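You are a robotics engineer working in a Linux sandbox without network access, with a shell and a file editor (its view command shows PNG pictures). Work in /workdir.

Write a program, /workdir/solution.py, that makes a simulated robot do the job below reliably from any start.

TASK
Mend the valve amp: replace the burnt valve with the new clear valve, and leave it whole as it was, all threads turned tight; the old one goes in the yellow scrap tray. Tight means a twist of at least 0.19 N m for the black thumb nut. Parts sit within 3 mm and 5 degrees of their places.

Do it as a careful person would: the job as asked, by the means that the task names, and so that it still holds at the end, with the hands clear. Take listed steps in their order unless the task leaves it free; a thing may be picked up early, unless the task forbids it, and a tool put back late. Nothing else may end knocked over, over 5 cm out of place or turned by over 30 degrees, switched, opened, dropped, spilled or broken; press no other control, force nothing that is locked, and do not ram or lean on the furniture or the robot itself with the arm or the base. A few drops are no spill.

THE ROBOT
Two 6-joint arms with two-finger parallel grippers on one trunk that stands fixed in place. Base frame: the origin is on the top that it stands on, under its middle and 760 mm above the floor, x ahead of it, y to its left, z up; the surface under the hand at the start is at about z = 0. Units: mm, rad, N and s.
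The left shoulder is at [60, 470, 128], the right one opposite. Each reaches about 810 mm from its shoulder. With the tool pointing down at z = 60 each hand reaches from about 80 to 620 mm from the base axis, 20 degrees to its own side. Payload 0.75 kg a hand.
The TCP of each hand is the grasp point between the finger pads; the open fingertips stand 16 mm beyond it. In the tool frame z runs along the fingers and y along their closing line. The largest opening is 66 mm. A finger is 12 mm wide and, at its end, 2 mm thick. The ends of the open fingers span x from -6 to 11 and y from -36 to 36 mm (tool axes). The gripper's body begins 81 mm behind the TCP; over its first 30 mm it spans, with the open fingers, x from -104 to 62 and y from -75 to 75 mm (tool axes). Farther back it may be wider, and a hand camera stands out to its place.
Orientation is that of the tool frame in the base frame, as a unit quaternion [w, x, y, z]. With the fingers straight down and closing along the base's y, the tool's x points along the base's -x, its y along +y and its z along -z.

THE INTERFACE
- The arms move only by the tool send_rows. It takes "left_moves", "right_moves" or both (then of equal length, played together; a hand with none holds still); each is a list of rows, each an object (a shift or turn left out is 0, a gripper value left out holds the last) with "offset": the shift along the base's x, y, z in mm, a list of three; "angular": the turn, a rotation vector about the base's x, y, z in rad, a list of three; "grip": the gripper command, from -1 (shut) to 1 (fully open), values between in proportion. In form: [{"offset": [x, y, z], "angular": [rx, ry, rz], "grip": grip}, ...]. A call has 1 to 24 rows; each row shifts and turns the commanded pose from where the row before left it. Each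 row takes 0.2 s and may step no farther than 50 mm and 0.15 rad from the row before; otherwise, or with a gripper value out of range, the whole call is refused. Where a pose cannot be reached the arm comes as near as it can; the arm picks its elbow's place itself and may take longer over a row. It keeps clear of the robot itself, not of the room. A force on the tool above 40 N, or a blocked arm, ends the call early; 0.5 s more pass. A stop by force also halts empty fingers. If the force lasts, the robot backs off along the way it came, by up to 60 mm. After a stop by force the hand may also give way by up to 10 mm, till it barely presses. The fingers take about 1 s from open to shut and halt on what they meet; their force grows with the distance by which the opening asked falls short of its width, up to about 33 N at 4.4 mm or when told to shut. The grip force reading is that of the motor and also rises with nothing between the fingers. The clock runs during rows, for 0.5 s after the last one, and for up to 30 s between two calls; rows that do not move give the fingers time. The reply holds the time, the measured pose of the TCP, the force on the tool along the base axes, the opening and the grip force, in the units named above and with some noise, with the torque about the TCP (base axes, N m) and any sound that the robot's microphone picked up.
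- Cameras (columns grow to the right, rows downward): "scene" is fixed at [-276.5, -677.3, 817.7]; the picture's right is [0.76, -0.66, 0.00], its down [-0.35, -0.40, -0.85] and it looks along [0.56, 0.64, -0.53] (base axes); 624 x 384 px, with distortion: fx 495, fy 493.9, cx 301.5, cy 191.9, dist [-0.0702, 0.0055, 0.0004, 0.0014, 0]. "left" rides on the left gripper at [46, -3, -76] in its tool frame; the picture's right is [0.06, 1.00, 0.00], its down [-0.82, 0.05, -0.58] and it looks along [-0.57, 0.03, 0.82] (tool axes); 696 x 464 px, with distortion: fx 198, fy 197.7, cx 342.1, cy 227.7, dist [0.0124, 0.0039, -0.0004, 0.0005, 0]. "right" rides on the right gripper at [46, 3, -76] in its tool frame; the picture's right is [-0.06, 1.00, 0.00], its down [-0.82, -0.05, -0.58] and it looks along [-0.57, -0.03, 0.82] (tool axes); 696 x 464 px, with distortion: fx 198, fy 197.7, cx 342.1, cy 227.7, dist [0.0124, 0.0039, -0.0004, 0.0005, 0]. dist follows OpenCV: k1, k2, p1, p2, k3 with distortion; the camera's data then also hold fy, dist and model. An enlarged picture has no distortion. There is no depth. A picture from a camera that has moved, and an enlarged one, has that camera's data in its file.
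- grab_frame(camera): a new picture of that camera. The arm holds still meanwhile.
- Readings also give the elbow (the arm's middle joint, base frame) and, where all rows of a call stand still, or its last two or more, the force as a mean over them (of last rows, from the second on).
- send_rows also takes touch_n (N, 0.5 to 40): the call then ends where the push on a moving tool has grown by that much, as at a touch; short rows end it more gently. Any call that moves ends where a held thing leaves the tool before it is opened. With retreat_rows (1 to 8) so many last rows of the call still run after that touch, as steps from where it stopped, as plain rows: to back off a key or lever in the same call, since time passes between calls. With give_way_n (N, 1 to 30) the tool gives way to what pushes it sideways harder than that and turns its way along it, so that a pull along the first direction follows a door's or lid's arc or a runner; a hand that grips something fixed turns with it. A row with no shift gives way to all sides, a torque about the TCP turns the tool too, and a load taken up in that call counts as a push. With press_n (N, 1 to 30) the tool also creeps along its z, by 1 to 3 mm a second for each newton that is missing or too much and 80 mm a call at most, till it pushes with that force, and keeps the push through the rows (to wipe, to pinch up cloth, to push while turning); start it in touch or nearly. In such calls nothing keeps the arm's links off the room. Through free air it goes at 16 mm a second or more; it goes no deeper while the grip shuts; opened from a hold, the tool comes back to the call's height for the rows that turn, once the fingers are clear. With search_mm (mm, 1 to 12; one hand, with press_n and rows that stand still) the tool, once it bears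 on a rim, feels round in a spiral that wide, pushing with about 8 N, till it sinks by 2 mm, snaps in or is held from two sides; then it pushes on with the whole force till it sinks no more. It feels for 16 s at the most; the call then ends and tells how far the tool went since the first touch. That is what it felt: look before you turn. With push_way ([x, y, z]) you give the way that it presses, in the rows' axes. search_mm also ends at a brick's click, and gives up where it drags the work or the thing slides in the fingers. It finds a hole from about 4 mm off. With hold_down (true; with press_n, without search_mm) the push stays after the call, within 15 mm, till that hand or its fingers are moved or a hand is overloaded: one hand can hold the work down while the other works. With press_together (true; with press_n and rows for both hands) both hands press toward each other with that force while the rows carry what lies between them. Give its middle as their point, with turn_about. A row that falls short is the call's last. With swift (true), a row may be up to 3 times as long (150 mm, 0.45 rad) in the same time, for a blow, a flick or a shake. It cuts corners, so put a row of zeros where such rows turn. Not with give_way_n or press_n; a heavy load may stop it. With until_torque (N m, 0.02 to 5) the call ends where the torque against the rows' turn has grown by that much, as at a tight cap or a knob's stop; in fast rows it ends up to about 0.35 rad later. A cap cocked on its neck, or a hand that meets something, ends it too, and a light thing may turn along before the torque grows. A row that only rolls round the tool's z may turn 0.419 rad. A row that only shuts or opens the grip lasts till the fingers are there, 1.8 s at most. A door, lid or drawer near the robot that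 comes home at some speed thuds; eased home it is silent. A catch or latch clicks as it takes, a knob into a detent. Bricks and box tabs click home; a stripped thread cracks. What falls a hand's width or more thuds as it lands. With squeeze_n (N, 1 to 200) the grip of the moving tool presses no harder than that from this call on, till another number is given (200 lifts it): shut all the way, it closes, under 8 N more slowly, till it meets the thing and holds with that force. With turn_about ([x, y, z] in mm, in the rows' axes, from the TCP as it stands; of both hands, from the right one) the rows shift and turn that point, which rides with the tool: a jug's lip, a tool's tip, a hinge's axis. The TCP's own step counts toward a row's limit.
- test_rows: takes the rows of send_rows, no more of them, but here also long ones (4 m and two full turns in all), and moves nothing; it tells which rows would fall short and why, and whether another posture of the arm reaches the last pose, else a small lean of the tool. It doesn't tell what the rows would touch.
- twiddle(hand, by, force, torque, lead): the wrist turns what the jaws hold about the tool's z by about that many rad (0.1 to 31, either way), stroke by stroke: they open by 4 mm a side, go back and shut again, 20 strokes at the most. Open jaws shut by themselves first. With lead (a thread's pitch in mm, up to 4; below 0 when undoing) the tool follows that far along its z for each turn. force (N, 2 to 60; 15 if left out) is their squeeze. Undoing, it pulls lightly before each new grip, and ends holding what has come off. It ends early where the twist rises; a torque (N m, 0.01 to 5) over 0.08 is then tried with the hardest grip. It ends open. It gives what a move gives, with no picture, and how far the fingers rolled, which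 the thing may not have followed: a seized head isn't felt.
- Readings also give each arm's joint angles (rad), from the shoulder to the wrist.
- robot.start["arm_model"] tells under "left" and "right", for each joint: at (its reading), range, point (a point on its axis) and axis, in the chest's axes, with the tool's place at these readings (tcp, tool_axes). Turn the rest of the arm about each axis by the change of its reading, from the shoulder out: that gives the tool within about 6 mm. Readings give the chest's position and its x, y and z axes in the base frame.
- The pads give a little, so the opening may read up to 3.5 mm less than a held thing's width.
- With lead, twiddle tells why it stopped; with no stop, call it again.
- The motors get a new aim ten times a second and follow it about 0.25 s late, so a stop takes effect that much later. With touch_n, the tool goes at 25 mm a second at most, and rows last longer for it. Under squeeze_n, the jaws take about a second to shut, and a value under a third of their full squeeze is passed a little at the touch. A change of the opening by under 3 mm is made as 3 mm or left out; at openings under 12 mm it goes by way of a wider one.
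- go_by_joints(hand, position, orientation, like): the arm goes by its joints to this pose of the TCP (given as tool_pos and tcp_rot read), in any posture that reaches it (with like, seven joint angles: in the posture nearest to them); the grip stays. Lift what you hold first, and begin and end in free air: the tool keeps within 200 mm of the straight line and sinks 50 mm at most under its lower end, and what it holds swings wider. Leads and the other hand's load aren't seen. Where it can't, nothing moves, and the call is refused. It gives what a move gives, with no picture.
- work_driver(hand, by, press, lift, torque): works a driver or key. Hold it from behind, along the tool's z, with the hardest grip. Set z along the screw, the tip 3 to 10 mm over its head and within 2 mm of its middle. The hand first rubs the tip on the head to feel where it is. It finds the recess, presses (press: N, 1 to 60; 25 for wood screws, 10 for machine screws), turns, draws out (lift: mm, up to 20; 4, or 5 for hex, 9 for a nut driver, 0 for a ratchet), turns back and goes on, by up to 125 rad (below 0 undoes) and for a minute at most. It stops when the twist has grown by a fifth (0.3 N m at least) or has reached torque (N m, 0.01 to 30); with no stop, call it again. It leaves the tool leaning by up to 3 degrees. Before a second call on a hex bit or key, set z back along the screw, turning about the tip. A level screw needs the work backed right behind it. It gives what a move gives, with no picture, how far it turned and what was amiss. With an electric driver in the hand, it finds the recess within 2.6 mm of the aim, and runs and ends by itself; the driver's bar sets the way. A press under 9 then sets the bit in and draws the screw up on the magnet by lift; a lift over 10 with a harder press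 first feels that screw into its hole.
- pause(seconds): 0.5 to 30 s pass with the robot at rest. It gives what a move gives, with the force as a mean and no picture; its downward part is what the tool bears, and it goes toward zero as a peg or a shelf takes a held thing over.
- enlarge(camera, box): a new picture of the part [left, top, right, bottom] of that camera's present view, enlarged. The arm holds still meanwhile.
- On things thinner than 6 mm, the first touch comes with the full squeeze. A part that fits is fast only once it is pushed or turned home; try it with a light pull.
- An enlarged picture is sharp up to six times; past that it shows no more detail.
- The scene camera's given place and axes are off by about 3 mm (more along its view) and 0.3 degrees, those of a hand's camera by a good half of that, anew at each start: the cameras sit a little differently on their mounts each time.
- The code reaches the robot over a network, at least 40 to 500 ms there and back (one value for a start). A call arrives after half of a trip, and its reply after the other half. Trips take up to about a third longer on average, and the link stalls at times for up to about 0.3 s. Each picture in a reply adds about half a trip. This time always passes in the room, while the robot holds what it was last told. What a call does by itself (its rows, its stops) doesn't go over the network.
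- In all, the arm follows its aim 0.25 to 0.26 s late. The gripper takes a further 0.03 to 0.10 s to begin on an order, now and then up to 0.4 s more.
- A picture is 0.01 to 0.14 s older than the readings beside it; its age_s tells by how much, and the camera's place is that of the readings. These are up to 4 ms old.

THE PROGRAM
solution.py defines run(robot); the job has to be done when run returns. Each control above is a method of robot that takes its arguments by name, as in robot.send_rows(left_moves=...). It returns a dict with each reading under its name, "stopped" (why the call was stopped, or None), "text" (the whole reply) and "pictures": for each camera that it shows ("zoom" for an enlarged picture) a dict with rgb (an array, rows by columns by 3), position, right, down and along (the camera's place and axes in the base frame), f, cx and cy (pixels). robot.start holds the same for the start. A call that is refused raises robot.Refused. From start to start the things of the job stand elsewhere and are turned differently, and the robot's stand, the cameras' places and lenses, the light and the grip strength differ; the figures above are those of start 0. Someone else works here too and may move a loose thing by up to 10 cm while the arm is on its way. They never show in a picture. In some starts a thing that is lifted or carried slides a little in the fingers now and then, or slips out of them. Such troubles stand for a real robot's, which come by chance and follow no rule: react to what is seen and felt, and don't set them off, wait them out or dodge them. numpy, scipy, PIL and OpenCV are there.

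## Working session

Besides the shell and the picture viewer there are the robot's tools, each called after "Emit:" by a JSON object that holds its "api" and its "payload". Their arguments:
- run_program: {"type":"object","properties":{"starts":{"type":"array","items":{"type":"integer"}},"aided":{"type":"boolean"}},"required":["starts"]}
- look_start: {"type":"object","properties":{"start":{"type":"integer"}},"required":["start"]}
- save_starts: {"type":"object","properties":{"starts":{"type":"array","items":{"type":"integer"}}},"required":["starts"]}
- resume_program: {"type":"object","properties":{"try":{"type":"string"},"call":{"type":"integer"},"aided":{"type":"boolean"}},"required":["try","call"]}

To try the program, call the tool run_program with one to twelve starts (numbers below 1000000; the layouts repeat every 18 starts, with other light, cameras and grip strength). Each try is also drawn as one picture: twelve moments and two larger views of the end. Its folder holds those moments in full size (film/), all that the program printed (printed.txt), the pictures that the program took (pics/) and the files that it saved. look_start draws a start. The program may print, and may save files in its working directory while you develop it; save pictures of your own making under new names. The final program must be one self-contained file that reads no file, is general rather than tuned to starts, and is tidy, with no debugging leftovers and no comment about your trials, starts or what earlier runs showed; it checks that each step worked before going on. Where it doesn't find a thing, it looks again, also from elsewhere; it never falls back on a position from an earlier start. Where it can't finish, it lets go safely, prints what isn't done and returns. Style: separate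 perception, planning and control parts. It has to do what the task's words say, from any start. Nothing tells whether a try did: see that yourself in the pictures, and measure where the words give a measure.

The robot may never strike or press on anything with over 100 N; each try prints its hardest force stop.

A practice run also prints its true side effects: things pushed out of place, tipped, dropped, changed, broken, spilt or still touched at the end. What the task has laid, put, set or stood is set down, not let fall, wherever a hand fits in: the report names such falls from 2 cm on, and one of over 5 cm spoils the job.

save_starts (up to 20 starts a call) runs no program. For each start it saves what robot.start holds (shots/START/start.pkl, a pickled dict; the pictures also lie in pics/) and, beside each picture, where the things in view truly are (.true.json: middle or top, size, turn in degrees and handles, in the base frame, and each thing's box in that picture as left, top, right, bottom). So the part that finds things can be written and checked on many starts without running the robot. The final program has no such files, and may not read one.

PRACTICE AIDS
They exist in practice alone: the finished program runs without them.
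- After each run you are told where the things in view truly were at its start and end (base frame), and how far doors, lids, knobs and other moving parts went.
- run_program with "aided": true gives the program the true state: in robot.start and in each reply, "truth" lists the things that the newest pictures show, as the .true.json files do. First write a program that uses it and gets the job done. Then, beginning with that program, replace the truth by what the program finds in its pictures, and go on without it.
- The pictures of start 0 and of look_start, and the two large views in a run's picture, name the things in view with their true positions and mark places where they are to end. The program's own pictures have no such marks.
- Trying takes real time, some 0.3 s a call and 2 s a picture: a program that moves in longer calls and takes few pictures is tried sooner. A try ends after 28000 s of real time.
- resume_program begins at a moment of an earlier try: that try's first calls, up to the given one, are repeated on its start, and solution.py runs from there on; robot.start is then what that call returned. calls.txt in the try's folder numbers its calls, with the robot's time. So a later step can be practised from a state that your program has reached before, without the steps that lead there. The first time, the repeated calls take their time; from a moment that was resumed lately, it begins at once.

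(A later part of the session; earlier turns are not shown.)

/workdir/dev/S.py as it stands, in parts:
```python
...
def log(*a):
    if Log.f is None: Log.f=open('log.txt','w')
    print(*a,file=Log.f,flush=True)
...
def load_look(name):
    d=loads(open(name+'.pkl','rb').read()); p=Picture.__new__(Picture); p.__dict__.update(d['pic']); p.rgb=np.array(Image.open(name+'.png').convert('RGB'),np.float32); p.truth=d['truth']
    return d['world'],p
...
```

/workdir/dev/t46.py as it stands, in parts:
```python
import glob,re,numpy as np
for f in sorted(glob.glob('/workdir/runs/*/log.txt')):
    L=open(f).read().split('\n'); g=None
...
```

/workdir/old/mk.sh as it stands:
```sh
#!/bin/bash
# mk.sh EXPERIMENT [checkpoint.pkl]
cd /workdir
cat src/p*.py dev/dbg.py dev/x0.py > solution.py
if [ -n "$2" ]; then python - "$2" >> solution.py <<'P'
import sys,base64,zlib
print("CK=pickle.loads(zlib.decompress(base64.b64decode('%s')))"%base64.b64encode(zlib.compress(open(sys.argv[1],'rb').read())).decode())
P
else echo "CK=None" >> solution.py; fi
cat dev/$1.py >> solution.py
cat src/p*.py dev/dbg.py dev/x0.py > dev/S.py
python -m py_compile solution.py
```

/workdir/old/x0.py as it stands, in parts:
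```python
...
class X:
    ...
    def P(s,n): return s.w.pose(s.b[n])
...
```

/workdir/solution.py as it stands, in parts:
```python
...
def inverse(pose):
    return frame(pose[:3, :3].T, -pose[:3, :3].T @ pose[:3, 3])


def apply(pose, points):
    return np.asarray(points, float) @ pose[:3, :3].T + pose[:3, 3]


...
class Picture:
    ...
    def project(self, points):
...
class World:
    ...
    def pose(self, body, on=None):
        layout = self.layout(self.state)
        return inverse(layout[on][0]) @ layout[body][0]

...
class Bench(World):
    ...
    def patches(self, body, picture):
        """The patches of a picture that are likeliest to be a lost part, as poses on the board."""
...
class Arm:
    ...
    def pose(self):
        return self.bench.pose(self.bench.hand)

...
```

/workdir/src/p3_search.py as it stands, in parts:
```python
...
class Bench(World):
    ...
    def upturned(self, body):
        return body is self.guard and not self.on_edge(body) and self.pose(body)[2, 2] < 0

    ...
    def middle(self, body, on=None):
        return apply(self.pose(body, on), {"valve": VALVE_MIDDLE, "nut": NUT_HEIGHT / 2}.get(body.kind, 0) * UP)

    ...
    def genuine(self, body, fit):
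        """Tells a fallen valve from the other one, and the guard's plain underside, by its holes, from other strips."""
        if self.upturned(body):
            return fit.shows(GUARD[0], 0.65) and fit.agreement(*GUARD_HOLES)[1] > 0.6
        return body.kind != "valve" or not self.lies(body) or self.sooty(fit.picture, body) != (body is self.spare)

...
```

```bash
cd /workdir && cat src/p4_planning.py; cat dev/t_rv.py; cat dev/rp.py; cat dev/mk.sh
```

```text
# ======================================================================================
# Planning
# ======================================================================================

class Hold:
    """How a kind of part is held: the TCP's height on it, its width there, the opening before, the squeeze.

    The part reaches from depth under its own origin to top over it.
    """

    def __init__(self, height, width, opening, squeeze, depth, top, yaws):
        self.height, self.width, self.opening, self.squeeze = height, width, opening, squeeze
        self.depth, self.yaws = depth, np.radians(yaws)
        self.hover = top + FINGER_REACH - height + 25


NUT_HOLD = Hold(19.0, 2 * NUT_RADIUS - 1, 40, 22, 0.0, NUT_HEIGHT, range(0, 360, 15))
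GUARD_HOLD = Hold(5.0, 2 * GUARD_HALF[0], 66, 28, GUARD_DEPTH, 0.0, (-90, 90))
FLANGE_HOLD = Hold(5.0, GUARD_DEPTH, 44, 28, 0.0, 0.0, (-90, 90))
VALVE_HOLD = Hold(52.0, 2 * GLASS_RADIUS - 1, 46, 200, PIN_LENGTH, VALVE_HEIGHT, range(0, 360, 15))
POKE = Hold(19.0, 0, 0, 22, 0.0, NUT_HEIGHT, range(90, 271, 15))
HOLDS = {"nut": NUT_HOLD, "guard": GUARD_HOLD, "valve": VALVE_HOLD}


def hand_distance(points, opening):
    """How far each point (tool frame) lies from the fingers, their crossbar, the camera and the bracket opposite."""
    x, y, z = points[:, 0], abs(points[:, 1]), points[:, 2]
    back = FINGER_REACH - z
    finger = np.max([-back, opening / 2 - y, 0.9 * (y - opening / 2 - np.minimum(3 + 0.45 * back, 25)),
                     0.95 * (abs(x) - np.minimum(7 + 0.33 * back, 29))], axis=0)
    crossbar = np.max([z + 78, abs(x) - 36, y - 76], axis=0)
    camera = np.max([z + 60, abs(x - 50) - 20, y - 14], axis=0)
    bracket = np.max([z + 85, abs(x + 70) - 39, y - 28], axis=0)
    return np.min([finger, crossbar, camera, bracket], axis=0)


def room_for(poses, points, hold):
    """The least distance between these points and the hand at these poses, when it is open for a hold."""
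    return min(hand_distance(apply(inverse(pose), points), hold.opening).min() for pose in poses)


def fingertips_at(height, yaw, lean):
    """A tool pose with the fingertips just past the z axis, and their lower corners at this height."""
    tips = 3.5 * np.sin(lean) * heading_way(yaw) + (height + 6 * abs(np.sin(lean))) * UP
    return pointing_down(tips, yaw, lean) @ shift(z=-FINGER_REACH)


class Planner:
    """Chooses grasps, parking places and ways that the arm can reach and that keep the hand clear."""

    ROOM = 12.0
    SWING_AT = 52.0
    LEANS = [np.radians(leans) for leans in ([0], [-18, 18], [-27, 27], [-36, 36])]

    def __init__(self, bench):
        self.bench, self.chain = bench, bench.chain

    def bearing(self, point):
        """The heading from the shoulder to a point."""
        x, y = point[:2] - self.chain.shoulder[:2]
        return np.arctan2(y, x)

    def wrist_turn(self, pose):
        return abs(wrap(yaw_of(pose) - self.bearing(pose[:3, 3])))

    def joints(self, pose):
        """The joint readings for a pose that the arm reaches with some height to spare, or None."""
        joints = self.bench.joints_for(pose, self.chain.zero)
        if joints is None:
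            return None
        joints[5] = wrap(joints[5])
        spare = self.bench.joints_for(raised(pose, 12), joints)
        return joints if self.chain.allows(joints) and self.chain.allows(spare) else None

    def workable(self, pose):
        """Whether the arm gets well over a pose, with its wrist bent enough to make fine moves."""
        joints = self.joints(raised(pose, 30))
        return joints is not None and joints[4] > 0.55

    def within_reach(self, pose):
        """The pose, leaning outward as little as it takes for the arm to reach it."""
        axis = np.cross(heading_way(self.bearing(pose[:3, 3])), UP)
        for lean in np.radians(range(0, 51, 3)):
            leaning = moved(pose, np.r_[0, 0, 0, axis * lean])
            if self.joints(leaning) is not None:
                return leaning
        raise Trouble("a place is out of the arm's reach")

    def obstacles(self, *ignored):
        layout = self.bench.layout(self.bench.state)
        return np.vstack([apply(layout[body][0], solid.skin) for body in self.bench.parts
                          if body not in ignored and body.parent is not self.bench.hand
                          for solid in body.solids if solid.planes is not None])

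    def fence(self):
        """Points to keep off: the arm's own foot, and beyond the board's far side, where other things may stand."""
        board, foot = self.bench.pose(self.bench.board), self.chain.shoulder[:2]
        far = np.sign(board[:2, 0] @ (board[:2, 3] - foot)) * (MAT_HALF[0] + 50)
        return np.vstack([lathe([(130, 20), (130, 50), (100, 50), (70, 80), (70, 110), (70, 130)], foot),
                          apply(board, [(far, y, z) for y in range(-300, 301, 15) for z in (60, 110, 160)])])

    def hold(self, body):
        return FLANGE_HOLD if self.bench.on_edge(body) else HOLDS[body.kind]

    def extent(self, body, pose):
        """The corners of a part at a pose."""
        return apply(pose, np.vstack([-HOLDS[body.kind].depth * UP, *(solid.points for solid in body.solids)]))

    def flanks(self, body):
        """The frames, on a fallen part, along whose x axes it may be pushed."""
        if body is not self.bench.guard:
            return [inverse(lying(NUT_HEIGHT, yaw)) for yaw in (0, np.pi)]
        pose = self.bench.pose(body)
        heights = self.extent(body, pose)[:, 2]
        level = inverse(pose) @ upright((*pose[:2, 3], heights.min() + 3), yaw_of(pose))
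        spots = [(10, 0), (-16, -95), (-16, 95)] if heights.max() < MAT_HEIGHT + CHASSIS_HEIGHT + 10 else []
        return [level @ upright((0, y, 0), yaw) @ shift(x) for x, y in spots for yaw in (0, np.pi)]

    def pokes(self, body):
        """Sets of poses for the shut fingers before a fallen part, first those that push it toward free room."""
        others = cKDTree(apply(inverse(self.bench.pose(body)), self.obstacles(body)))
        skin, middle = np.vstack([solid.skin for solid in body.solids]), self.bench.middle(body, body)
        flanks = by_score((others.query(middle + 25 * flank[:3, 0])[0], flank) for flank in self.flanks(body))
        sets = ([flank @ shift(-20) @ fingertips_at(2, yaw, lean) for yaw in POKE.yaws for lean in leans]
                for flank in flanks for leans in self.LEANS)
        return ([pose for pose in poses if room_for([pose], skin, POKE) > 1] for poses in sets)

    def tops(self, body):
        """Sets of frames for a grip on the uppermost face of a nut or the guard, the preferred one first."""
        if self.bench.upturned(body):
            return [[shift(y=y) @ UNDERSIDE for y in (-self.SWING_AT, self.SWING_AT)]]
        top = shift()
        if self.bench.on_edge(body):
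            side = np.sign(self.bench.pose(body)[2, 0])
            top = frame(rot((0, side * np.pi / 2, 0)), (side * GUARD_HALF[0], 0, -GUARD_DEPTH / 2))
        return [[top]] + [[shift(y=-y) @ top, shift(y=y) @ top] for y in (30, 55) if body is self.bench.guard]

    def grips(self, body, hold):
        """Sets of hand poses on a part, the preferred one first. A fallen new valve is best taken aslant."""
        if hold is POKE:
            return self.pokes(body)
        if body.kind != "valve":
            return [[top @ fingertips_at(hold.height - FINGER_REACH, yaw, lean)
                     for top in tops for yaw in hold.yaws for lean in leans]
                    for tops in self.tops(body) for leans in self.LEANS]
        if self.bench.lies(body):
            manners = [([50], [0])] * (body is self.bench.spare) + [([70, 110], [0]), ([50, 70, 110], [-20, 0, 20])]
            return [[upright((0, 0, height), roll * DEG) @ pointing_down((9 if roll else 6, 0, 0), 0, -slant * DEG)
                     for slant in slants for roll in rolls for height in (40, 52)] for slants, rolls in manners]
        return [[pointing_down((0, 0, hold.height), yaw) for yaw in hold.yaws]]

    def best(self, choices, obstacles, hold):
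        """Of (choice, hand poses) pairs, the choice that is reachable and roomy, with little wrist turn.

        Also gives the room that is left round the hand as it comes down to these poses, open for this hold.
        """
        points, rated = np.vstack([obstacles, self.fence()]), []
        for choice, poses in choices:
            descent = [raised(pose, height) for pose in poses for height in np.arange(0, max(111 - pose[2, 3], 1), 20)]
            room = min(self.ROOM, room_for(descent, points, hold))
            rated.append((room - max(map(self.wrist_turn, poses)), (choice, poses, room)))
        for choice, poses, room in by_score(rated):
            if all(map(self.workable, poses)):
                return choice, room
        return None, -np.inf

    def grip(self, body, *goals, hold=None):
        """The hand's pose on a part for taking it, from above, from where it lies to these poses; or None."""
        places, obstacles, options = [self.bench.pose(body), *goals], self.obstacles(body), [(None, 0.0)]
        hold = hold or self.hold(body)
        for grips in self.grips(body, hold):
            options.append(self.best([(grip, [place @ grip for place in places]) for grip in grips], obstacles, hold))
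            if options[-1][1] > 2.5:
                break
        return max(options, key=lambda option: option[1])[0]

    def carrying(self, body, support, seat):
        """The hand's pose that puts the held part at this pose on a support."""
        return self.bench.pose(support) @ seat @ self.bench.pose(self.bench.hand, body)

    def turned(self, body, support, seat, obstacles, *later):
        """A seat for the held part, turned about the vertical as suits the present grip and any later ones best.

        Also gives the room that it leaves the hand.
        """
        middle, base = apply(seat, self.bench.middle(body, body)), self.bench.pose(support)
        grips, hold = [self.bench.pose(self.bench.hand, body), *later], self.hold(body)
        seats = [upright(middle, yaw) @ shift(*-middle) @ seat for yaw in hold.yaws - hold.yaws[0]]
        return self.best([(each, [base @ each @ grip for grip in grips]) for each in seats], obstacles, hold)

    def seat(self, body, support, seat):
        seat, room = self.turned(body, support, seat, self.obstacles(body))
        if room < 0:
            raise Trouble(f"the hand can't get the {body.name} to its place")
        return seat

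    def rest(self, body):
        """How the held part rests on level ground at the origin.

        A valve that lies does so with the fingers level. A guard on its edge leans so far that it will sink flat.
        """
        if self.bench.on_edge(body):
            leaning = frame(rot((0, -50 * DEG * np.sign(self.bench.pose(body)[2, 0]), 0)))
            return raised(leaning, -self.extent(body, leaning)[:, 2].min())
        if not self.bench.lies(body):
            return raised(UNDERSIDE if self.bench.upturned(body) else shift(), HOLDS[body.kind].depth)
        roll = wrap(yaw_of(self.bench.pose(self.bench.hand, body)), np.pi)
        return shift(z=VALVE_RADIUS) @ lying(2 * VALVE_MIDDLE) @ upright((0, 0, 0), -roll)

    def parking(self, body):
        """A free seat on the mat for the held part: the guard's next to the amp, others far from it."""
        bench, rest = self.bench, self.rest(body)
        board, amp = bench.pose(bench.board), bench.pose(bench.amp, bench.board)[:3, 3]
        shoulder, obstacles = apply(inverse(board), self.chain.shoulder), self.obstacles(body)
        others, skin = cKDTree(obstacles[:, :2]), np.vstack([solid.skin for solid in body.solids])
        rows = np.arange(25 - MAT_HALF[1], MAT_HALF[1] - 24.9, 5)
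        if body is bench.guard:
            beside = (0, np.sign(shoulder[1]) * (MAT_HALF[1] + 45), -MAT_HEIGHT)
            places = [(0, y, 0) for y in sorted(rows, key=lambda y: abs(y - amp[1]))] + [beside]
            seats = [upright(place, np.pi / 2) @ rest for place in places]
        else:
            seats = [shift(x, y) @ rest for x in np.arange(-60, 61, 5) for y in rows[::-3]]
            seats.sort(key=lambda seat: 0.1 * norm(seat[:3, 3] - shoulder) - abs(seat[1, 3] - amp[1]))
        later = self.grips(body, self.hold(body))[0][:1] if bench.lies(body) else []
        turn = np.pi if bench.on_edge(body) or bench.upturned(body) else 1.3
        for least in (self.ROOM, self.ROOM / 2, 2):
            for seat in seats:
                free = others.query(apply(board @ seat, skin)[:, :2])[0].min()
                if norm(seat[:2, 3] - shoulder[:2]) > 180 and free > least + 3:
                    seat, room = self.turned(body, bench.board, seat, obstacles, *later)
                    if room >= least and self.wrist_turn(self.carrying(body, bench.board, seat)) <= turn:
                        return seat
        raise Trouble(f"there is no free place for the {body.name}")

    def laying(self, valve, place):
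        """The hand's poses that stand a held valve's foot beyond a place and then let the valve swing down on it."""
        length = norm(apply(self.bench.pose(valve, self.bench.hand), (0, 0, -PIN_LENGTH)))
        points, rated = self.obstacles(valve, self.bench.tray), []
        for lean in np.radians([20, 30, 40, 50]):
            for turn in np.radians(range(-60, 61, 15)):
                yaw = self.bearing(place) + turn
                foot = place + 36 * heading_way(yaw)
                poses = [pointing_down(foot + length * (np.cos(t) * UP - np.sin(t) * heading_way(yaw))
                                       + 2 * np.sin(t) * UP, yaw, lean) for t in np.linspace(lean, 72 * DEG, 12)]
                rated.append((min(room_for(poses, points, VALVE_HOLD), self.ROOM) / 2 - abs(turn) - 3 * lean, poses))
        for poses in by_score(rated):
            if all(self.joints(pose) is not None for pose in (raised(poses[0], 50), poses[-1])):
                return poses
        raise Trouble("the place for the valve is out of the arm's reach")

    def tipping(self, guard):
        """The hand's poses that let the guard, held by a flange, down on a free place."""
        goal = self.carrying(guard, self.bench.board, self.parking(guard))
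        return [raised(goal, height) for height in range(25, -3, -3)]

    def swinging(self, guard):
        """The hand's poses that draw the held, upturned guard up from a free place till it hangs, and lay it over."""
        place, length, ways = self.bench.pose(self.bench.board) @ self.parking(guard), GUARD_HALF[1] + self.SWING_AT, []
        for yaw in (0, np.pi):
            start = place @ upright((0, 0, 0), yaw) @ self.bench.pose(self.bench.hand, guard)
            pinch = apply(start, (FINGER_REACH - 5) * UP)
            along, hand = (pinch - place[:3, 3]) * (1, 1, 0) / self.SWING_AT, shift(*-pinch) @ start
            foot, leaning = place[:3, 3] + 85 * along, frame(rot(20 * DEG * np.cross(along, UP))) @ hand
            arc = [foot + length * (np.cos(t) * UP - np.sin(t) * along) for t in np.radians(range(0, 85, 3))]
            for first in (pinch, pinch - 25 * along):
                rise = np.linspace(first + 15 * UP, foot + (length + 12) * UP, 26)
                poses = [shift(*at) @ hand for at in rise] + [shift(*at) @ leaning for at in (rise[-1], *arc)]
                ways.append((poses, [shift(*first) @ hand, poses[len(rise)], poses[-1]]))
        poses, room = self.best(ways, self.obstacles(guard), GUARD_HOLD)
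        if room < 0:
            raise Trouble("there is no room to turn the guard over")
        return poses

    def over(self, pose):
        """The pose, raised till the fingers and what they hold are well above the amp."""
        held, lowest = self.bench.held, pose[2, 3] - FINGER_REACH
        if held:
            lowest = min(lowest, self.extent(held, pose @ self.bench.pose(held, self.bench.hand))[:, 2].min())
        return raised(pose, max(MAT_HEIGHT + STUD_HEIGHT + 25 - lowest, 0))

    def way(self, *corners):
        """Poses along straight lines through the corners, closer where they sink; they may lean to stay in reach."""
        poses = []
        for start, end in zip(corners, corners[1:]):
            step = gap(start, end)
            count = int(np.ceil(max(norm(step[:3]) / 32, -step[2] / 20, norm(step[3:]) / 0.12, 0.01)))
            poses += [self.within_reach(moved(start, step * k / count)) for k in range(1, count + 1)]
        return poses

    def view(self, point, height, along=None, ahead=0.0):
        """A pose at this height from which the camera sees the point clear of the fingers, or None.

        The picture's width runs along the y axis of the pose along, if one is given. The line of sight
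        runs the given angle ahead of the tool's axis.
        """
        yaw = self.bearing(point)
        if along is not None:
            yaw += wrap(yaw_of(along) - yaw, np.pi)
        for lean in np.radians(range(0, 51, 5)):
            pose = pointing_down((0, 0, 0), yaw, lean)
            eye = apply(pose, self.bench.camera.seat[:3, 3])
            sight = np.tan(lean + ahead) * heading_way(yaw) - UP
            pose[:3, 3] = point - sight * (height + eye[2] - point[2]) - eye
            if self.joints(pose) is not None:
                return pose
        return None

    def views(self, points, *manner):
        return (view for view in (self.view(point, *manner) for point in points) if view is not None)

    def overviews(self, mat):
        """Views of a whole mat from high above."""
        return self.views([apply(mat, (0, y, 0)) for y in (0, 70, -70)], 330, mat, 9 * DEG)

    def sweep(self):
        """Views of the room before the arm."""
        x, y, _ = self.chain.shoulder
        return self.views([np.array([x + 220, y * share, 0]) for share in (0.5, 0, 1)], 330, np.eye(4), 9 * DEG)

    def search_views(self, body):
        """Views that cover the board and its surroundings, beginning where a part was last seen."""
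        board = self.bench.pose(self.bench.board)
        grid = [(x, y, 0) for x in (-150, -50, 50) for y in (-270, -135, 0, 135, 270)]
        first = np.clip(apply(inverse(board), body.last_seen), grid[0], grid[-1])
        grid.sort(key=lambda point: norm(point - first))
        return self.views(apply(board, [first, *grid]), 290, board, 6 * DEG)
from rp import *
out=[]
for run,s,k in[('085_start117',239,0),('085_start117',246,1),('085_start117',253,0),('085_start118',268,0),('085_start118',275,0),('085_start122',259,0)]:
    w,p=load_look('/workdir/runs/%s/L%03ds'%(run,s)); n=[v for v in w.valves if not v.located][0]
    P=w.patches(n,p); _,c=load_look('/workdir/runs/%s/L%03dc'%(run,s+1+k)); ch=w.choose
    def choose(*a):
        f=ch(*a); im=draw(f); x,y=c.project(apply(inverse(w.pose(w.camera)@c.lens),w.middle(n))).astype(int); r=130
        out.append(cv2.resize(cv2.copyMakeBorder(im,r,r,r,r,0)[y:y+2*r,x:x+2*r],(400,400)))
        print(run,s,fm((w.pose(w.board)@P[k])[:3,3]),f.agreement(n),'mid',fm(w.middle(n)),'axis',fm(w.pose(n)[:3,2],2),'sooty',w.sooty(c,n),[(t['centre'],t['yaw'],t['tilt']) for t in c.truth if 'burnt' in t['name']]); return f
    w.choose=choose; w.recognise(n,P[k],c)
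Image.fromarray(np.vstack([np.hstack(out[:3]),np.hstack(out[3:])])).save('/workdir/v/n.png')
import sys; sys.path.insert(0,'/workdir/dev')
from S import *
import glob,os,json
def pics(run):
    r='/workdir/runs/'+run; fs=sorted(glob.glob(r+'/pics/*.png'),key=lambda f:int(os.path.basename(f).split('_')[0]))[3:]
    calls=[int(l.split()[0]) for l in open(r+'/calls.txt') if l.split()[-1] in('grab_frame','enlarge')]
    return dict(zip(calls,fs))
def pic(f):
    d=json.load(open(f[:-4]+'.json')); d['rgb']=np.array(Image.open(f).convert('RGB')); return Picture(d)
def mount_of(w,p): return inverse(w.chain.forward(w.joints)[0])@p.pose
def goto(w,p,M,op=None):
    w.follow(w.chain.solve(p.pose@inverse(M),w.joints),w.opening if op is None else op)
#!/bin/bash
# mk.sh [-c checkpoint.pkl] [-s last step] [-x experiment]
cd /workdir
cat src/p*.py dev/dbg.py > dev/S.py; cp dev/S.py solution.py
while getopts c:s:x:d: o; do case $o in
c) python - "$OPTARG" >> solution.py <<'P'
import sys,base64,zlib
print("CK=zlib.decompress(base64.b64decode('%s'))"%base64.b64encode(zlib.compress(open(sys.argv[1],'rb').read())).decode())
P
;;
s) echo "STOP_AFTER=$OPTARG" >> solution.py;;
d) echo "DROPS=$OPTARG" >> solution.py;;
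x) cat dev/$OPTARG.py >> solution.py;;
esac; done
python -m py_compile solution.py
```

```bash
cd /workdir && python - <<'P'
s=open('src/p3_search.py').read()
old='''        """Tells a fallen valve from the other one, and the guard's plain underside, by its holes, from other strips."""
        if self.upturned(body):
'''
new='''        """Tells a part from the others of its kind, and the guard's plain underside, by its holes, from other strips."""
        others = [other for other in self.parts if other.kind == body.kind and other is not body]
        if any(norm(self.middle(other) - self.middle(body)) < 11 for other in others):
            return False
        if self.upturned(body):
'''
assert old in s
open('src/p3_search.py','w').write(s.replace(old,new))
P
cat dev/dbg.py; cat dev/show_c.py; ls runs/085_start117 | tr '\n' ' ' | head -c 3000; grep -v "lag\|settled" runs/085_start117/log.txt | tail -40 | cut -c1-220
```

```text
# ---------------------------------------------------------------- development only
import pickle, base64, zlib, time, io, traceback
from PIL import Image
np.set_printoptions(precision=2,suppress=True,linewidth=170)
class Log:
    f=None; n=0; truth=None; job=None; save=True
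def log(*a):
    if Log.f is None: Log.f=open('log.txt','w')
    print(*a,file=Log.f,flush=True)
def six(T): return np.r_[T[:3,3],np.degrees(rotvec(T[:3,:3]))]
def tsix(T): return np.r_[T[:3,3],np.degrees(rotvec(T[:3,:3]@pointing_down((0,0,0),yaw_of(T))[:3,:3].T))[:2],np.degrees(yaw_of(T))]
def dsix(d): return np.r_[d[:3],np.degrees(d[3:])]
def fm(v,p=1): return '['+' '.join(('%.*f'%(p,x)) for x in v)+']'
class Spy:
    def __init__(s,robot,first=0): s.r=robot; s.start=robot.start; s.Refused=robot.Refused; Log.n=first; Log.truth=robot.start.get('truth')
    def __getattr__(s,name):
        f=getattr(s.r,name)
        def call(**k):
            r=f(**k); Log.n+=1
            if r.get('truth'): Log.truth=r['truth']
            if name not in('grab_frame','enlarge'):
                side='right' if 'right_moves' in k or k.get('hand')=='right' else 'left'
                rows=k.get(side+'_moves'); a=name
                if rows:
                    a='%dr %s %.2f'%(len(rows),fm(np.sum([w.get('offset',[0,0,0]) for w in rows],0)),np.sum([w.get('angular',[0,0,0]) for w in rows],0)[2])
                    if 'grip' in rows[0]: a+=' g%.0f'%((rows[0]['grip']+1)*33)
                    a+=''.join(' %s=%s'%(x,y) for x,y in k.items() if not x.endswith('_moves'))
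                log('#%d'%Log.n,a,'t',r.get('t'),'p',fm(r[side+'_tool_pos']),'J6 %.3f'%r[side+'_joint angles'][6],'F',fm(r[side+'_wrist_force']),'T',fm(r[side+'_torque'],2),'op',r.get(side+'_opening'),r.get(side+'_grip_force'),
                    ('STOP '+r['stopped'][:110]) if r['stopped'] else '',{x:y for x,y in r.items() if x not in KNOWN and not x.startswith(('left_','right_','left joints','right joints','stopped'))} or '')
            return r
        return call
KNOWN={'stops so far','stopped','text','t','chest position','chest axes','pictures','truth','taken'}
def draw(fit,fn=None,k=1):
    im=np.clip(fit.picture.rgb,0,255).astype(np.uint8)
    if k!=1: im=cv2.resize(im,None,fx=k,fy=k,interpolation=cv2.INTER_CUBIC)
    lay=fit.world.layout(fit.state)
    for e in fit.edges:
        err,_,noise=fit.misfit(e,lay); uv=e.pixels+err[:,None]*e.normals
        for a,g in zip(uv,e.found&(abs(err)<2*noise)):
            x,y=np.round((a+.5)*k-.5).astype(int); im[max(y,0):y+2,max(x,0):x+2]=(0,255,0) if g else (255,0,255)
    if fn: Image.fromarray(im).save(fn)
    return im
G=globals()
class Pk(pickle.Pickler):
    def persistent_id(s,o):
        if isinstance(o,Spy): return '@robot'
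        if isinstance(o,type) and G.get(o.__name__) is o and o.__module__==Body.__module__: return o.__name__
        for n in('BOARD','AMP','GUARD','NUT','VALVE','CLEAR_VALVE','TRAY'):
            if o is G[n]: return n
def dumps(o):
    b=io.BytesIO(); Pk(b).dump(o); return b.getvalue()
def loads(data,robot=None):
    class U(pickle.Unpickler):
        def persistent_load(s,n): return robot if n=='@robot' else G[n]
    d=U(io.BytesIO(data)).load(); w=d['world'] if 'world' in d else d['job'].bench
    for b in w.bodies: b.kind=b.name.split()[-1]; b.last_seen=getattr(b,'last_seen',np.zeros(3))
    w.spare.solids=CLEAR_VALVE
    if 'job' in d: old='loose' not in d['job'].__dict__; d['step']={6:5,7:6}.get(d['step'],d['step']) if old else d['step']; d['job'].__dict__.setdefault('loose',d['job'].__dict__.get('unparked',set())); d['job'].arm.__dict__.setdefault('shut',False)
    return d
def save_look(world,pic,tag=''):
    if not Log.save: return
    name='L%03d%s'%(Log.n,tag)
    Image.fromarray(pic.rgb.astype(np.uint8)).save(name+'.png',compress_level=1)
    open(name+'.pkl','wb').write(dumps(dict(world=world,truth=Log.truth,pic={k:v for k,v in pic.__dict__.items() if k!='rgb'})))
def load_look(name):
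    d=loads(open(name+'.pkl','rb').read()); p=Picture.__new__(Picture); p.__dict__.update(d['pic']); p.rgb=np.array(Image.open(name+'.png').convert('RGB'),np.float32); p.truth=d['truth']
    return d['world'],p
def checkpoint(job,step):
    a=job.arm; r,w=a.reply,getattr(a,'whole',None); a.reply={k:v for k,v in r.items() if k!='pictures'}; a.whole=None
    open('ck%03d.pkl'%Log.n,'wb').write(dumps(dict(job=job,n=Log.n,step=step))); a.reply,a.whole=r,w
def short(b,w): return 'solid' if isinstance(b,Solid) else {'thumb nut':'nut%d'%(b is w.nuts[1]),'fitted valve':'v%d'%(b is w.valves[1]),'burnt valve':'burnt','new valve':'new'}.get(b.name,b.name)
def truth(*names):
    for t in (Log.truth or []):
        if any(n in t['name'] for n in names): log('   T',t['name'],t.get('centre',t.get('top')),t.get('yaw'),t.get('tilt'))
def instrument():
    def after(cls,name,report,before=None):
        f=getattr(cls,name)
        def g(s,*a,**k):
            m=before(s,*a) if before else None
            r=f(s,*a,**k); report(s,m,r,*a); return r
        setattr(cls,name,g)
    def pre(w,pic,*a):
        save_look(w,pic); return w.pose(w.hand,w.amp)
    def post(w,h0,fit,pic):
        held=[b for b in w.parts if b.parent is w.hand]
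        log('#%d look'%Log.n,' '.join('%s:%d/%.2f'%(short(b,w),*fit.agreement(b)) for b in w.parts if fit.agreement(b)[0]>7),'| hand',fm(tsix(w.pose(w.hand,w.amp))),'corr',fm(dsix(gap(h0,w.pose(w.hand,w.amp)))),
            *(('| held',fm(six(w.pose(held[0],w.amp))),'grip',fm(tsix(w.pose(w.hand,held[0])))) if held else ()))
        if held:
            p=w.pose(held[0])[:3,3]; c=[t for t in (Log.truth or []) if held[0].name.split()[-1] in t['name'] and 'centre' in t and 'amp' not in t['name']]
            if c: t=min(c,key=lambda t: norm(np.array(t['centre'][:2])-p[:2])); log('   T',t['name'],t['centre'],t['yaw'],t['tilt'])
    after(Bench,'update',post,pre)
    after(Bench,'discover',lambda w,m,r,p: log('   discover',r,fm(six(w.pose(w.board))),fm(six(w.pose(w.amp,w.board))),fm(np.degrees(w.state[:6]))),lambda w,p: save_look(w,p,'d'))
    after(Bench,'calibrate',lambda w,m,r,p: log('   calibrate',fm(six(w.pose(w.camera,w.hand)),2)))
    after(Bench,'find_tray',lambda w,m,r,p: log('   tray',r,fm(six(w.pose(w.tray,w.board)))))
    after(Bench,'gloss',lambda w,m,r,p,v: log('   gloss',short(v,w),r),lambda w,p,v: save_look(w,p,'g'))
    after(Bench,'tray_floor',lambda w,m,r,p: log('   tray_floor',r),lambda w,p: save_look(w,p,'t'))
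    after(Bench,'patches',lambda w,m,r,b,p: log('   patches',short(b,w),[fm((w.pose(w.board)@x)[:3,3],0) for x in r]),lambda w,b,p: save_look(w,p,'s'))
    after(Bench,'confirm',lambda w,m,r,pl,p,sh: r and (log('   confirm',r,fm(six(w.pose(pl[0][0]))),'mid',fm(w.middle(pl[0][0]))),truth(pl[0][0].name.split()[-1])),lambda w,pl,p,sh: save_look(w,p,'c'))
    after(Fit,'shows',lambda f,m,r,b,*a: r or b is f.world.held or log('   not shown',short(b,f.world),'%d/%.2f'%f.agreement(b)))
    after(Arm,'settle',lambda a,m,r,goal,tol,tip=(0,0,0),*k: log('   settled',fm(dsix(gap(a.pose,goal))),'beside %.2f'%a.fine_steps(goal,tip)[3],'sag',fm(a.friction.state[:,0]*1e3,0),'play',fm(a.friction.state[:,1]*1e3,0)))
    after(Arm,'send',lambda a,m,r,*k: a.lag() is None or log('      lag',fm(a.lag()*1e3,0)))
    after(Arm,'bear',lambda a,m,r,line,force: log('   bear',force,fm(dsix(gap(a.pose,line)))))
    after(Bench,'offset',lambda w,m,r,b,seat: log('   offset',short(b,w),'%.1f %.1f %.1f'%(r[0],r[1],r[2]/DEG)))
    for n in('travel','reach','lift','release','park','insert','regrip','retreat','survey','spot','lay','let_go','stand_up','shove','tip_flat','turn_over'):
        for cls in(Worker,Job):
            if n in cls.__dict__: after(cls,n,lambda *a: None,lambda *a,n=n: log('-',n))
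    after(Job,'turn_nut',lambda j,m,r,*a: log('   turned %.3f twist %.2f'%(r,j.arm.twist)))
    go=Worker.go
    def dropping(s,*corners):
        b=s.bench.held
        if b and Log.step in DROPS and len(corners)>1:
            kind,amount=DROPS.pop(Log.step); arm=s.arm; log('** TEST',kind,amount)
            if kind=='drop': arm.glide(raised(arm.pose,amount),10)
            if kind=='mid': go(s,*corners[:-2],moved(s.planner.over(arm.pose),gap(s.planner.over(arm.pose),s.planner.over(corners[-1]))*amount))
            arm.grip(arm.opening+14); arm.call('pause',seconds=1.5); arm.grip(0); s.check_hold()
        return go(s,*corners)
    Worker.go=dropping
    steps=Job.steps
    def numbered(job):
        Log.job=job
        def wrap_step(i,name,f):
            def g():
                log('== STEP',i,name,'call',Log.n); checkpoint(job,i); Log.step=i
                if i>STOP_AFTER: raise SystemError('stop')
                try: f()
                except Trouble as e: log('!! TROUBLE',type(e).__name__,e); raise
            return g
        return [(n,wrap_step(i,n,f)) for i,(n,f) in enumerate(steps(job))][Log.first:]
    Job.steps=numbered
Log.first=0; Log.step=-1; DROPS={}; STOP_AFTER=99; CK=None; EXPERIMENT=None
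plain_run=run
def run(robot):
    instrument(); t0=time.process_time()
    if CK:
        spy=Spy(robot); d=loads(CK,spy); Log.n=d['n']; Log.first=d['step']; job=d['job']
        if 'left_tool_pos' in robot.start: job.arm.reply=robot.start
        Job.__new__=lambda cls,r: job; Job.__init__=lambda s,r: None
    else: spy=Spy(robot)
    try:
        if EXPERIMENT: EXPERIMENT(job if CK else Job(spy))
        else: plain_run(spy)
    except SystemError: pass
    except Exception: log(traceback.format_exc()); print(traceback.format_exc()[-600:])
    log('cpu',time.process_time()-t0)
from rp import *
# show_c.py run name first last : close-ups that contain the true thing
run,name,a,b=sys.argv[1],sys.argv[2],int(sys.argv[3]),int(sys.argv[4]); out=[]; last=None
for f in sorted(glob.glob('/workdir/runs/%s/L*c.pkl'%run)):
    n=int(f[-8:-5])
    if not a<=n<=b: continue
    w,p=load_look(f[:-4]); T=[t for t in p.truth if name in t['name'] and t['tilt']>20]
    if not T: continue
    at=apply(w.pose(w.board),np.array(T[0]['centre'])-(265,150,11)); s=apply(inverse(w.pose(w.camera)@p.lens),at)
    cam=w.pose(w.camera)[:3,3]
    if p.shows(s,80) and (last is None or norm(cam-last)>5):
        last=cam; x,y=p.project(s).astype(int); r=110; im=cv2.copyMakeBorder(p.rgb.astype(np.uint8),r,r,r,r,0)[y:y+2*r,x:x+2*r]; im=cv2.resize(im,(320,320),interpolation=cv2.INTER_CUBIC)
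        cv2.putText(im,f[-9:-4],(2,14),0,0.5,(255,255,0)); out.append(im)
out=out[:4]
while len(out)<4: out.append(np.zeros((320,320,3),np.uint8))
Image.fromarray(np.hstack(out)).save('/workdir/v/%s.png'%sys.argv[5])
L004d.pkl L004d.png L005.pkl L005.png L008.pkl L008.png L009.pkl L009.png L012.pkl L012.png L015.pkl L015.png L023.pkl L023.png L029.pkl L029.png L035.pkl L035.png L041.pkl L041.png L049.pkl L049.png L055.pkl L055.png L062.pkl L062.png L066.pkl L066.png L072.pkl L072.png L073.pkl L073.png L076.pkl L076.png L077.pkl L077.png L080.pkl L080.png L087.pkl L087.png L094.pkl L094.png L100.pkl L100.png L106.pkl L106.png L112.pkl L112.png L120.pkl L120.png L126.pkl L126.png L133.pkl L133.png L144d.pkl L144d.png L145.pkl L145.png L146c.pkl L146c.png L146s.pkl L146s.png L147c.pkl L147c.png L150.pkl L150.png L151.pkl L151.png L154.pkl L154.png L163.pkl L163.png L167d.pkl L167d.png L171.pkl L171.png L177.pkl L177.png L178.pkl L178.png L181.pkl L181.png L184.pkl L184.png L188.pkl L188.png L192.pkl L192.png L198.pkl L198.png L200.pkl L200.png L201g.pkl L201g.png L202g.pkl L202g.png L205.pkl L205.png L206.pkl L206.png L209.pkl L209.png L226.pkl L226.png L237d.pkl L237d.png L238.pkl L238.png L239c.pkl L239c.png L239s.pkl L239s.png L240c.pkl L240c.png L241c.pkl L241c.png L242c.pkl L242c.png L243c.pkl L243c.png L245.pkl L245.png L246c.pkl L246c.png L246s.pkl L246s.png L247c.pkl L247c.png L248c.pkl L248c.png L249c.pkl L249c.png L250c.pkl L250c.png L252.pkl L252.png L253c.pkl L253c.png L253s.pkl L253s.png L254c.pkl L254c.png L255c.pkl L255c.png L256c.pkl L256c.png L257c.pkl L257c.png L259.pkl L259.png L260c.pkl L260c.png L260s.pkl L260s.png L261c.pkl L261c.png L262c.pkl L262c.png L263c.pkl L263c.png L264c.pkl L264c.png L266.pkl L266.png L267c.pkl L267c.png L267s.pkl L267s.png L268c.pkl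 L268c.png L269c.pkl L269c.png L270c.pkl L270c.png L271c.pkl L271c.png L273.pkl L273.png L274c.pkl L274c.png L274s.pkl L274s.png L275c.pkl L275c.png L276c.pkl L276c.png L277c.pkl L277c.png L278c.pkl L278c.png L280.pkl L280.png L281c.pkl L281c.png L281s.pkl L281s.png L282c.pkl L282c.png L283c.pkl L283c.png L284c.pkl L284c.png L285c.pkl L285c.png L287.pkl L287.png L288c.pkl L288c.png L288s.pkl L288s.png L289c.pkl L289c.png L290c.pkl L290c.png L291c.pkl L291c.png L292c.pkl L292c.png L294.pkl L294.png L295c.pkl L295c.png L295s.pkl L295s.png L296c.pkl L296c.png L297c.pkl L297c.png L298c.pkl L298c.png L299c.pkl L299c.png L301.pkl L301.png L302c.pkl L302c.png L302s.pkl L302s.png L303c.pkl L303c.png L304c.pkl L304c.png L305c.pkl L305c.png L306c.pkl L306c.png L310.pkl L310.png L311c.pkl L311c.png L311s.pkl L311s.png L312c.pkl L312c.png L313c.pkl L313c.png L314c.pkl L314c.png L315c.pkl L315c.png L317.pkl L317.png L318c.pkl L318c.png L318s.pkl L318s.png L319c.pkl L319c.png L320c.pkl L320c.png L321c.pkl L321c.png L322c.pkl L322c.png L324.pkl L324.png L325c.pkl L325c.png L325s.pkl L325s.png L326c.pkl L326c.png L327c.pkl L327c.png L328c.pkl L328c.png L329c.pkl L329c.png L332.pkl L332.png L333.pkl L333.png L336.pkl L336.png L343.pkl L343.png L345.pkl L345.png L346.pkl L346.png L348.pkl L348.png L349.pkl L349.png L355.pkl L355.png L364.pkl L364.png L368.pkl L368.png L369.pkl L369.png L370.pkl L370.png    offset nut1 0.0 -0.0 0.0
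   turned 0.138 twist 0.10
#627 1r [0.0 0.0 0.0] -0.15 t 922.4 p [239.2 239.7 172.0] J6 1.689 F [0.5 -3.0 -1.5] T [-0.07 0.01 0.10] op 22.6 33.4  
   offset nut1 0.0 -0.0 0.0
   turned 0.152 twist 0.10
#628 1r [0.0 0.0 0.0] -0.15 t 923.2 p [239.2 239.7 172.0] J6 1.546 F [1.0 -2.1 -0.7] T [0.01 -0.02 0.10] op 22.6 33.0  
   offset nut1 0.0 -0.0 0.0
   turned 0.144 twist 0.10
#629 1r [0.0 0.0 0.0] -0.15 t 924.0 p [239.2 239.6 171.9] J6 1.386 F [1.2 -1.7 -1.9] T [-0.05 -0.11 0.08] op 22.6 33.1  
   offset nut1 0.0 -0.0 0.0
   turned 0.159 twist 0.08
#630 1r [0.0 0.0 0.0] -0.15 t 924.9 p [239.2 239.4 172.1] J6 1.234 F [-0.8 1.0 0.3] T [-0.14 -0.10 0.06] op 22.4 32.6  
   offset nut1 0.0 -0.0 0.0
   turned 0.152 twist 0.06
#631 1r [0.0 0.0 0.0] -0.15 t 925.7 p [239.3 239.5 172.1] J6 1.093 F [0.2 -3.4 -0.4] T [0.00 0.07 0.19] op 22.4 32.5  
   offset nut1 0.0 -0.0 0.0
   turned 0.145 twist 0.19
#632 1r [0.0 0.0 0.0] -0.07 t 926.5 p [239.4 239.5 172.1] J6 1.021 F [0.5 -1.0 0.2] T [0.02 -0.01 0.20] op 22.2 33.8  
   offset nut1 0.0 -0.0 0.0
   turned 0.071 twist 0.20
#633 1r [0.0 0.0 0.0] -0.07 t 927.3 p [239.6 239.5 172.1] J6 0.951 F [0.2 -0.5 -0.6] T [0.08 -0.05 0.28] op 22.2 33.3  
   offset nut1 0.0 -0.0 0.0
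   turned 0.069 twist 0.28
#634 1r [0.0 0.0 0.0] -0.07 t 928.1 p [239.7 239.4 172.1] J6 0.880 F [0.2 -2.4 -0.1] T [0.05 -0.02 0.32] op 22.2 32.8  
   offset nut1 0.0 -0.0 0.0
   turned 0.073 twist 0.32
#635 1r [0.0 0.0 0.0] -0.07 t 929.0 p [239.7 239.4 172.1] J6 0.826 F [0.6 -3.0 -0.2] T [-0.01 0.05 0.40] op 22.0 32.7  
   offset nut1 0.0 -0.0 0.0
   turned 0.053 twist 0.40
#636 1r [0.0 0.0 0.0] -0.07 t 929.8 p [239.7 239.3 172.1] J6 0.756 F [1.1 -1.4 -0.6] T [-0.03 0.08 0.46] op 22.0 33.4  
   offset nut1 0.0 -0.0 0.0
   turned 0.070 twist 0.46
#637 1r [0.0 0.0 0.0] 0.00 g40 t 931.2 p [239.5 239.6 172.1] J6 0.735 F [-1.2 -0.3 -0.1] T [-0.07 -0.01 0.09] op 40.1 0.1  
#638 5r [0.3 -0.4 39.5] 0.00 t 932.8 p [239.5 240.0 207.3] J6 0.733 F [0.2 -0.2 -2.7] T [-0.07 0.02 0.01] op 40.1 0.1  
#639 look board:87/0.94 amp:67/0.85 guard:129/0.89 nut1:56/0.70 | hand [-24.7 92.4 195.0 0.0 -0.3 -8.3] corr [-0.0 0.0 0.1 0.0 -0.1 -0.2]
#640 look amp:107/0.84 guard:188/0.88 nut1:153/0.92 v1:13/0.23 | hand [-24.8 92.2 194.9 0.0 -0.3 -8.2] corr [-0.1 -0.2 -0.1 -0.0 0.0 0.0]
   offset nut1 0.0 -0.4 0.0
== STEP 11 take the hand away call 640
#641 4r [-1.2 1.8 119.8] 0.00 t 935.0 p [239.1 241.2 330.1] J6 0.733 F [-1.4 3.7 -3.6] T [-0.03 -0.01 -0.04] op 40.1 0.0  
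cpu 175.759219258
```

```bash
cd /workdir && cat dev/t_vd.py; ls dev; nproc; for r in runs/*; do n=$(grep -c "patches \(burnt\|new\)" $r/log.txt 2>/dev/null); [ "${n:-0}" -gt 0 ] && echo -n "$(basename $r):$n "; done
```

```text
from rp import *
from multiprocessing import Pool
def one(f):
    try: w,p=load_look(f[:-4])
    except Exception as e: return []
    if p.focal[0]>250 or not p.truth or not w.amp.located: return []
    out=[]
    for n in w.valves+[w.spare]:
        if n.located: continue
        T=[t for t in p.truth if t['name']==('clear valve' if n is w.spare else 'burnt valve') and t['tilt']>45]
        if len(T)!=1: continue
        at=apply(w.pose(w.board),np.array(T[0]['centre'])-(265,150,11))
        if not p.shows(apply(inverse(w.pose(w.camera)),at),25) or w.blocked(p)(at[None]+[(0,0,0),(24,0,0),(-24,0,0),(0,24,0),(0,-24,0)]).any(): continue
        n.last_seen=at+(60,40,0)
        if w.blocked(p,True)(at[None]+[(0,0,15)]).any(): continue
        res=[]
        for k in('dark','dull'):
            SIGNS['valve'].colour=k
            d=[i for i,x in enumerate(w.patches(n,p)) if 8<norm((w.pose(w.board)@x)[:2,3]-at[:2])<35]; res.append(d[0] if d else 9)
        out.append((f[14:-4],n is w.spare,res,at))
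    return out
if __name__=='__main__':
    fs=[]
    for r in sorted(glob.glob('/workdir/runs/0[4-8]*')):
        a=sorted(glob.glob(r+'/L*s.pkl')); fs+=a[:14]
    R=sum(Pool(os.cpu_count()).map(one,fs,2),[])
    for sp in(0,1):
        A=np.array([r[2] for r in R if r[1]==sp]); print(sp,len(A),'top4',(A<4).mean(0),'top1',(A<1).mean(0))
    for f in sorted(glob.glob('/workdir/runs/084_start101/L*s.pkl'))[3:12]:
        w,p=load_look(f[:-4]); n=w.nuts[1]; P=w.patches(n,p); _,c=load_look(f[:-5]+'c')
        ok=w.recognise(n,P[0],c); print(f[-9:],fm((w.pose(w.board)@P[0])[:3,3]),ok,ok and fm(six(w.pose(n))))
S.py
dbg.py
ed.py
l2.sh
l3.sh
lg.sh
lint.py
mk.sh
mont.py
pc.py
plot.py
rp.py
shares.py
show_c.py
slides.py
t1.py
t10.py
t11.py
t12.py
t13.py
t14.py
t15.py
t16.py
t17.py
t18.py
t19.py
t2.py
t20.py
t21.py
t22.py
t23.py
t24.py
t25.py
t26.py
t27.py
t28.py
t29.py
t3.py
t30.py
t31.py
t32.py
t33.py
t34.py
t35.py
t36.py
t37.py
t38.py
t39.py
t4.py
t40.py
t41.py
t42.py
t43.py
t44.py
t45.py
t46.py
t47.py
t48.py
t49.py
t5.py
t50.py
t51.py
t6.py
t7.py
t8.py
t9.py
t_b.py
t_nd.py
t_rv.py
t_vd.py
t_y.py
tslides.py
v.py
x1.py
x2.py
x3.py
x4.py
x5.py
x6.py
2
034_start17:5 035_start17:1 036_start102:6 037_start17:4 038_start105:13 040_start115:1 041_start115:16 042_start115:2 053_start115:1 057_start105:3 057_start107:3 060_start105:1 061_start107:7 062_start105:1 063_start107:3 085_start117:13 085_start118:22 085_start119:4 085_start120:7 085_start121:7 085_start122:34 085_start123:3 
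```

```bash
cd /workdir && cp solution.py /tmp/sol_keep.py && bash dev/mk.sh && cp /tmp/sol_keep.py solution.py && cat > dev/t_vb.py <<'P'
from rp import *
from multiprocessing import Pool
import pickle
def cases(r):
    out=[]
    for f in sorted(glob.glob(r+'/L*s.pkl')):
        n0=int(f[-8:-5])
        try: w,p=load_look(f[:-4])
        except Exception as e: continue
        if p.focal[0]>250 or not p.truth or not w.amp.located: continue
        for i,n in enumerate(w.valves+[w.spare]):
            if n.located: continue
            T=[t for t in p.truth if t['name']==('clear valve' if n is w.spare else 'burnt valve') and t['tilt']>20]
            if len(T)!=1: continue
            at=apply(w.pose(w.board),np.array(T[0]['centre'])-(265,150,11))
            try: P=w.patches(n,p)
            except Exception as e: continue
            for k in range(1,5):
                g='%s/L%03dc'%(r,n0+k)
                if not os.path.exists(g+'.pkl'): break
                _,c=load_look(g)
                V=inverse(w.pose(w.camera)@c.lens)@w.pose(w.board)
                d=[norm(c.project(apply(V,x[:3,3]))-c.size/2) for x in P]
                if not d or min(d)>120: continue
                x=P[int(np.argmin(d))]
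                out.append((f[:-4],g,i,x,at,T[0]['tilt'],norm((w.pose(w.board)@x)[:2,3]-at[:2])))
    return out
if __name__=='__main__':
    rs=[r for r in sorted(glob.glob('/workdir/runs/*')) if os.path.exists(r+'/log.txt') and any(k in open(r+'/log.txt').read() for k in('patches burnt','patches new'))]
    C=sum(Pool(2).map(cases,rs,1),[])
    pickle.dump(C,open('/workdir/dev/vcases.pkl','wb'))
    from collections import Counter
    print(len(C),Counter((c[0][14:-6],c[2],int(c[5])) for c in C if c[6]<45))
P
cd dev && time python t_vb.py
```

```text
559 Counter({('085_start119', 0, 92): 28, ('085_start118', 0, 92): 25, ('041_start115', 2, 50): 23, ('085_start117', 0, 92): 12, ('038_start105', 0, 92): 11, ('061_start107', 0, 70): 11, ('041_start115', 0, 92): 7, ('057_start107', 0, 70): 5, ('085_start120', 0, 92): 5, ('085_start121', 0, 92): 5, ('057_start105', 0, 73): 4, ('063_start107', 0, 70): 4, ('085_start119', 2, 92): 4, ('085_start123', 2, 110): 4, ('034_start17', 0, 92): 3, ('037_start17', 0, 92): 3, ('042_start115', 2, 92): 3, ('085_start123', 0, 92): 2, ('035_start17', 0, 92): 1, ('036_start102', 2, 93): 1, ('036_start102', 0, 92): 1, ('040_start115', 2, 92): 1, ('042_start115', 0, 92): 1, ('053_start115', 0, 94): 1, ('060_start105', 0, 73): 1, ('061_start107', 0, 92): 1, ('062_start105', 0, 73): 1, ('085_start120', 2, 92): 1, ('085_start121', 2, 92): 1, ('085_start122', 0, 92): 1})
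real	0m46.825s
user	1m25.686s
sys	0m3.425s
```

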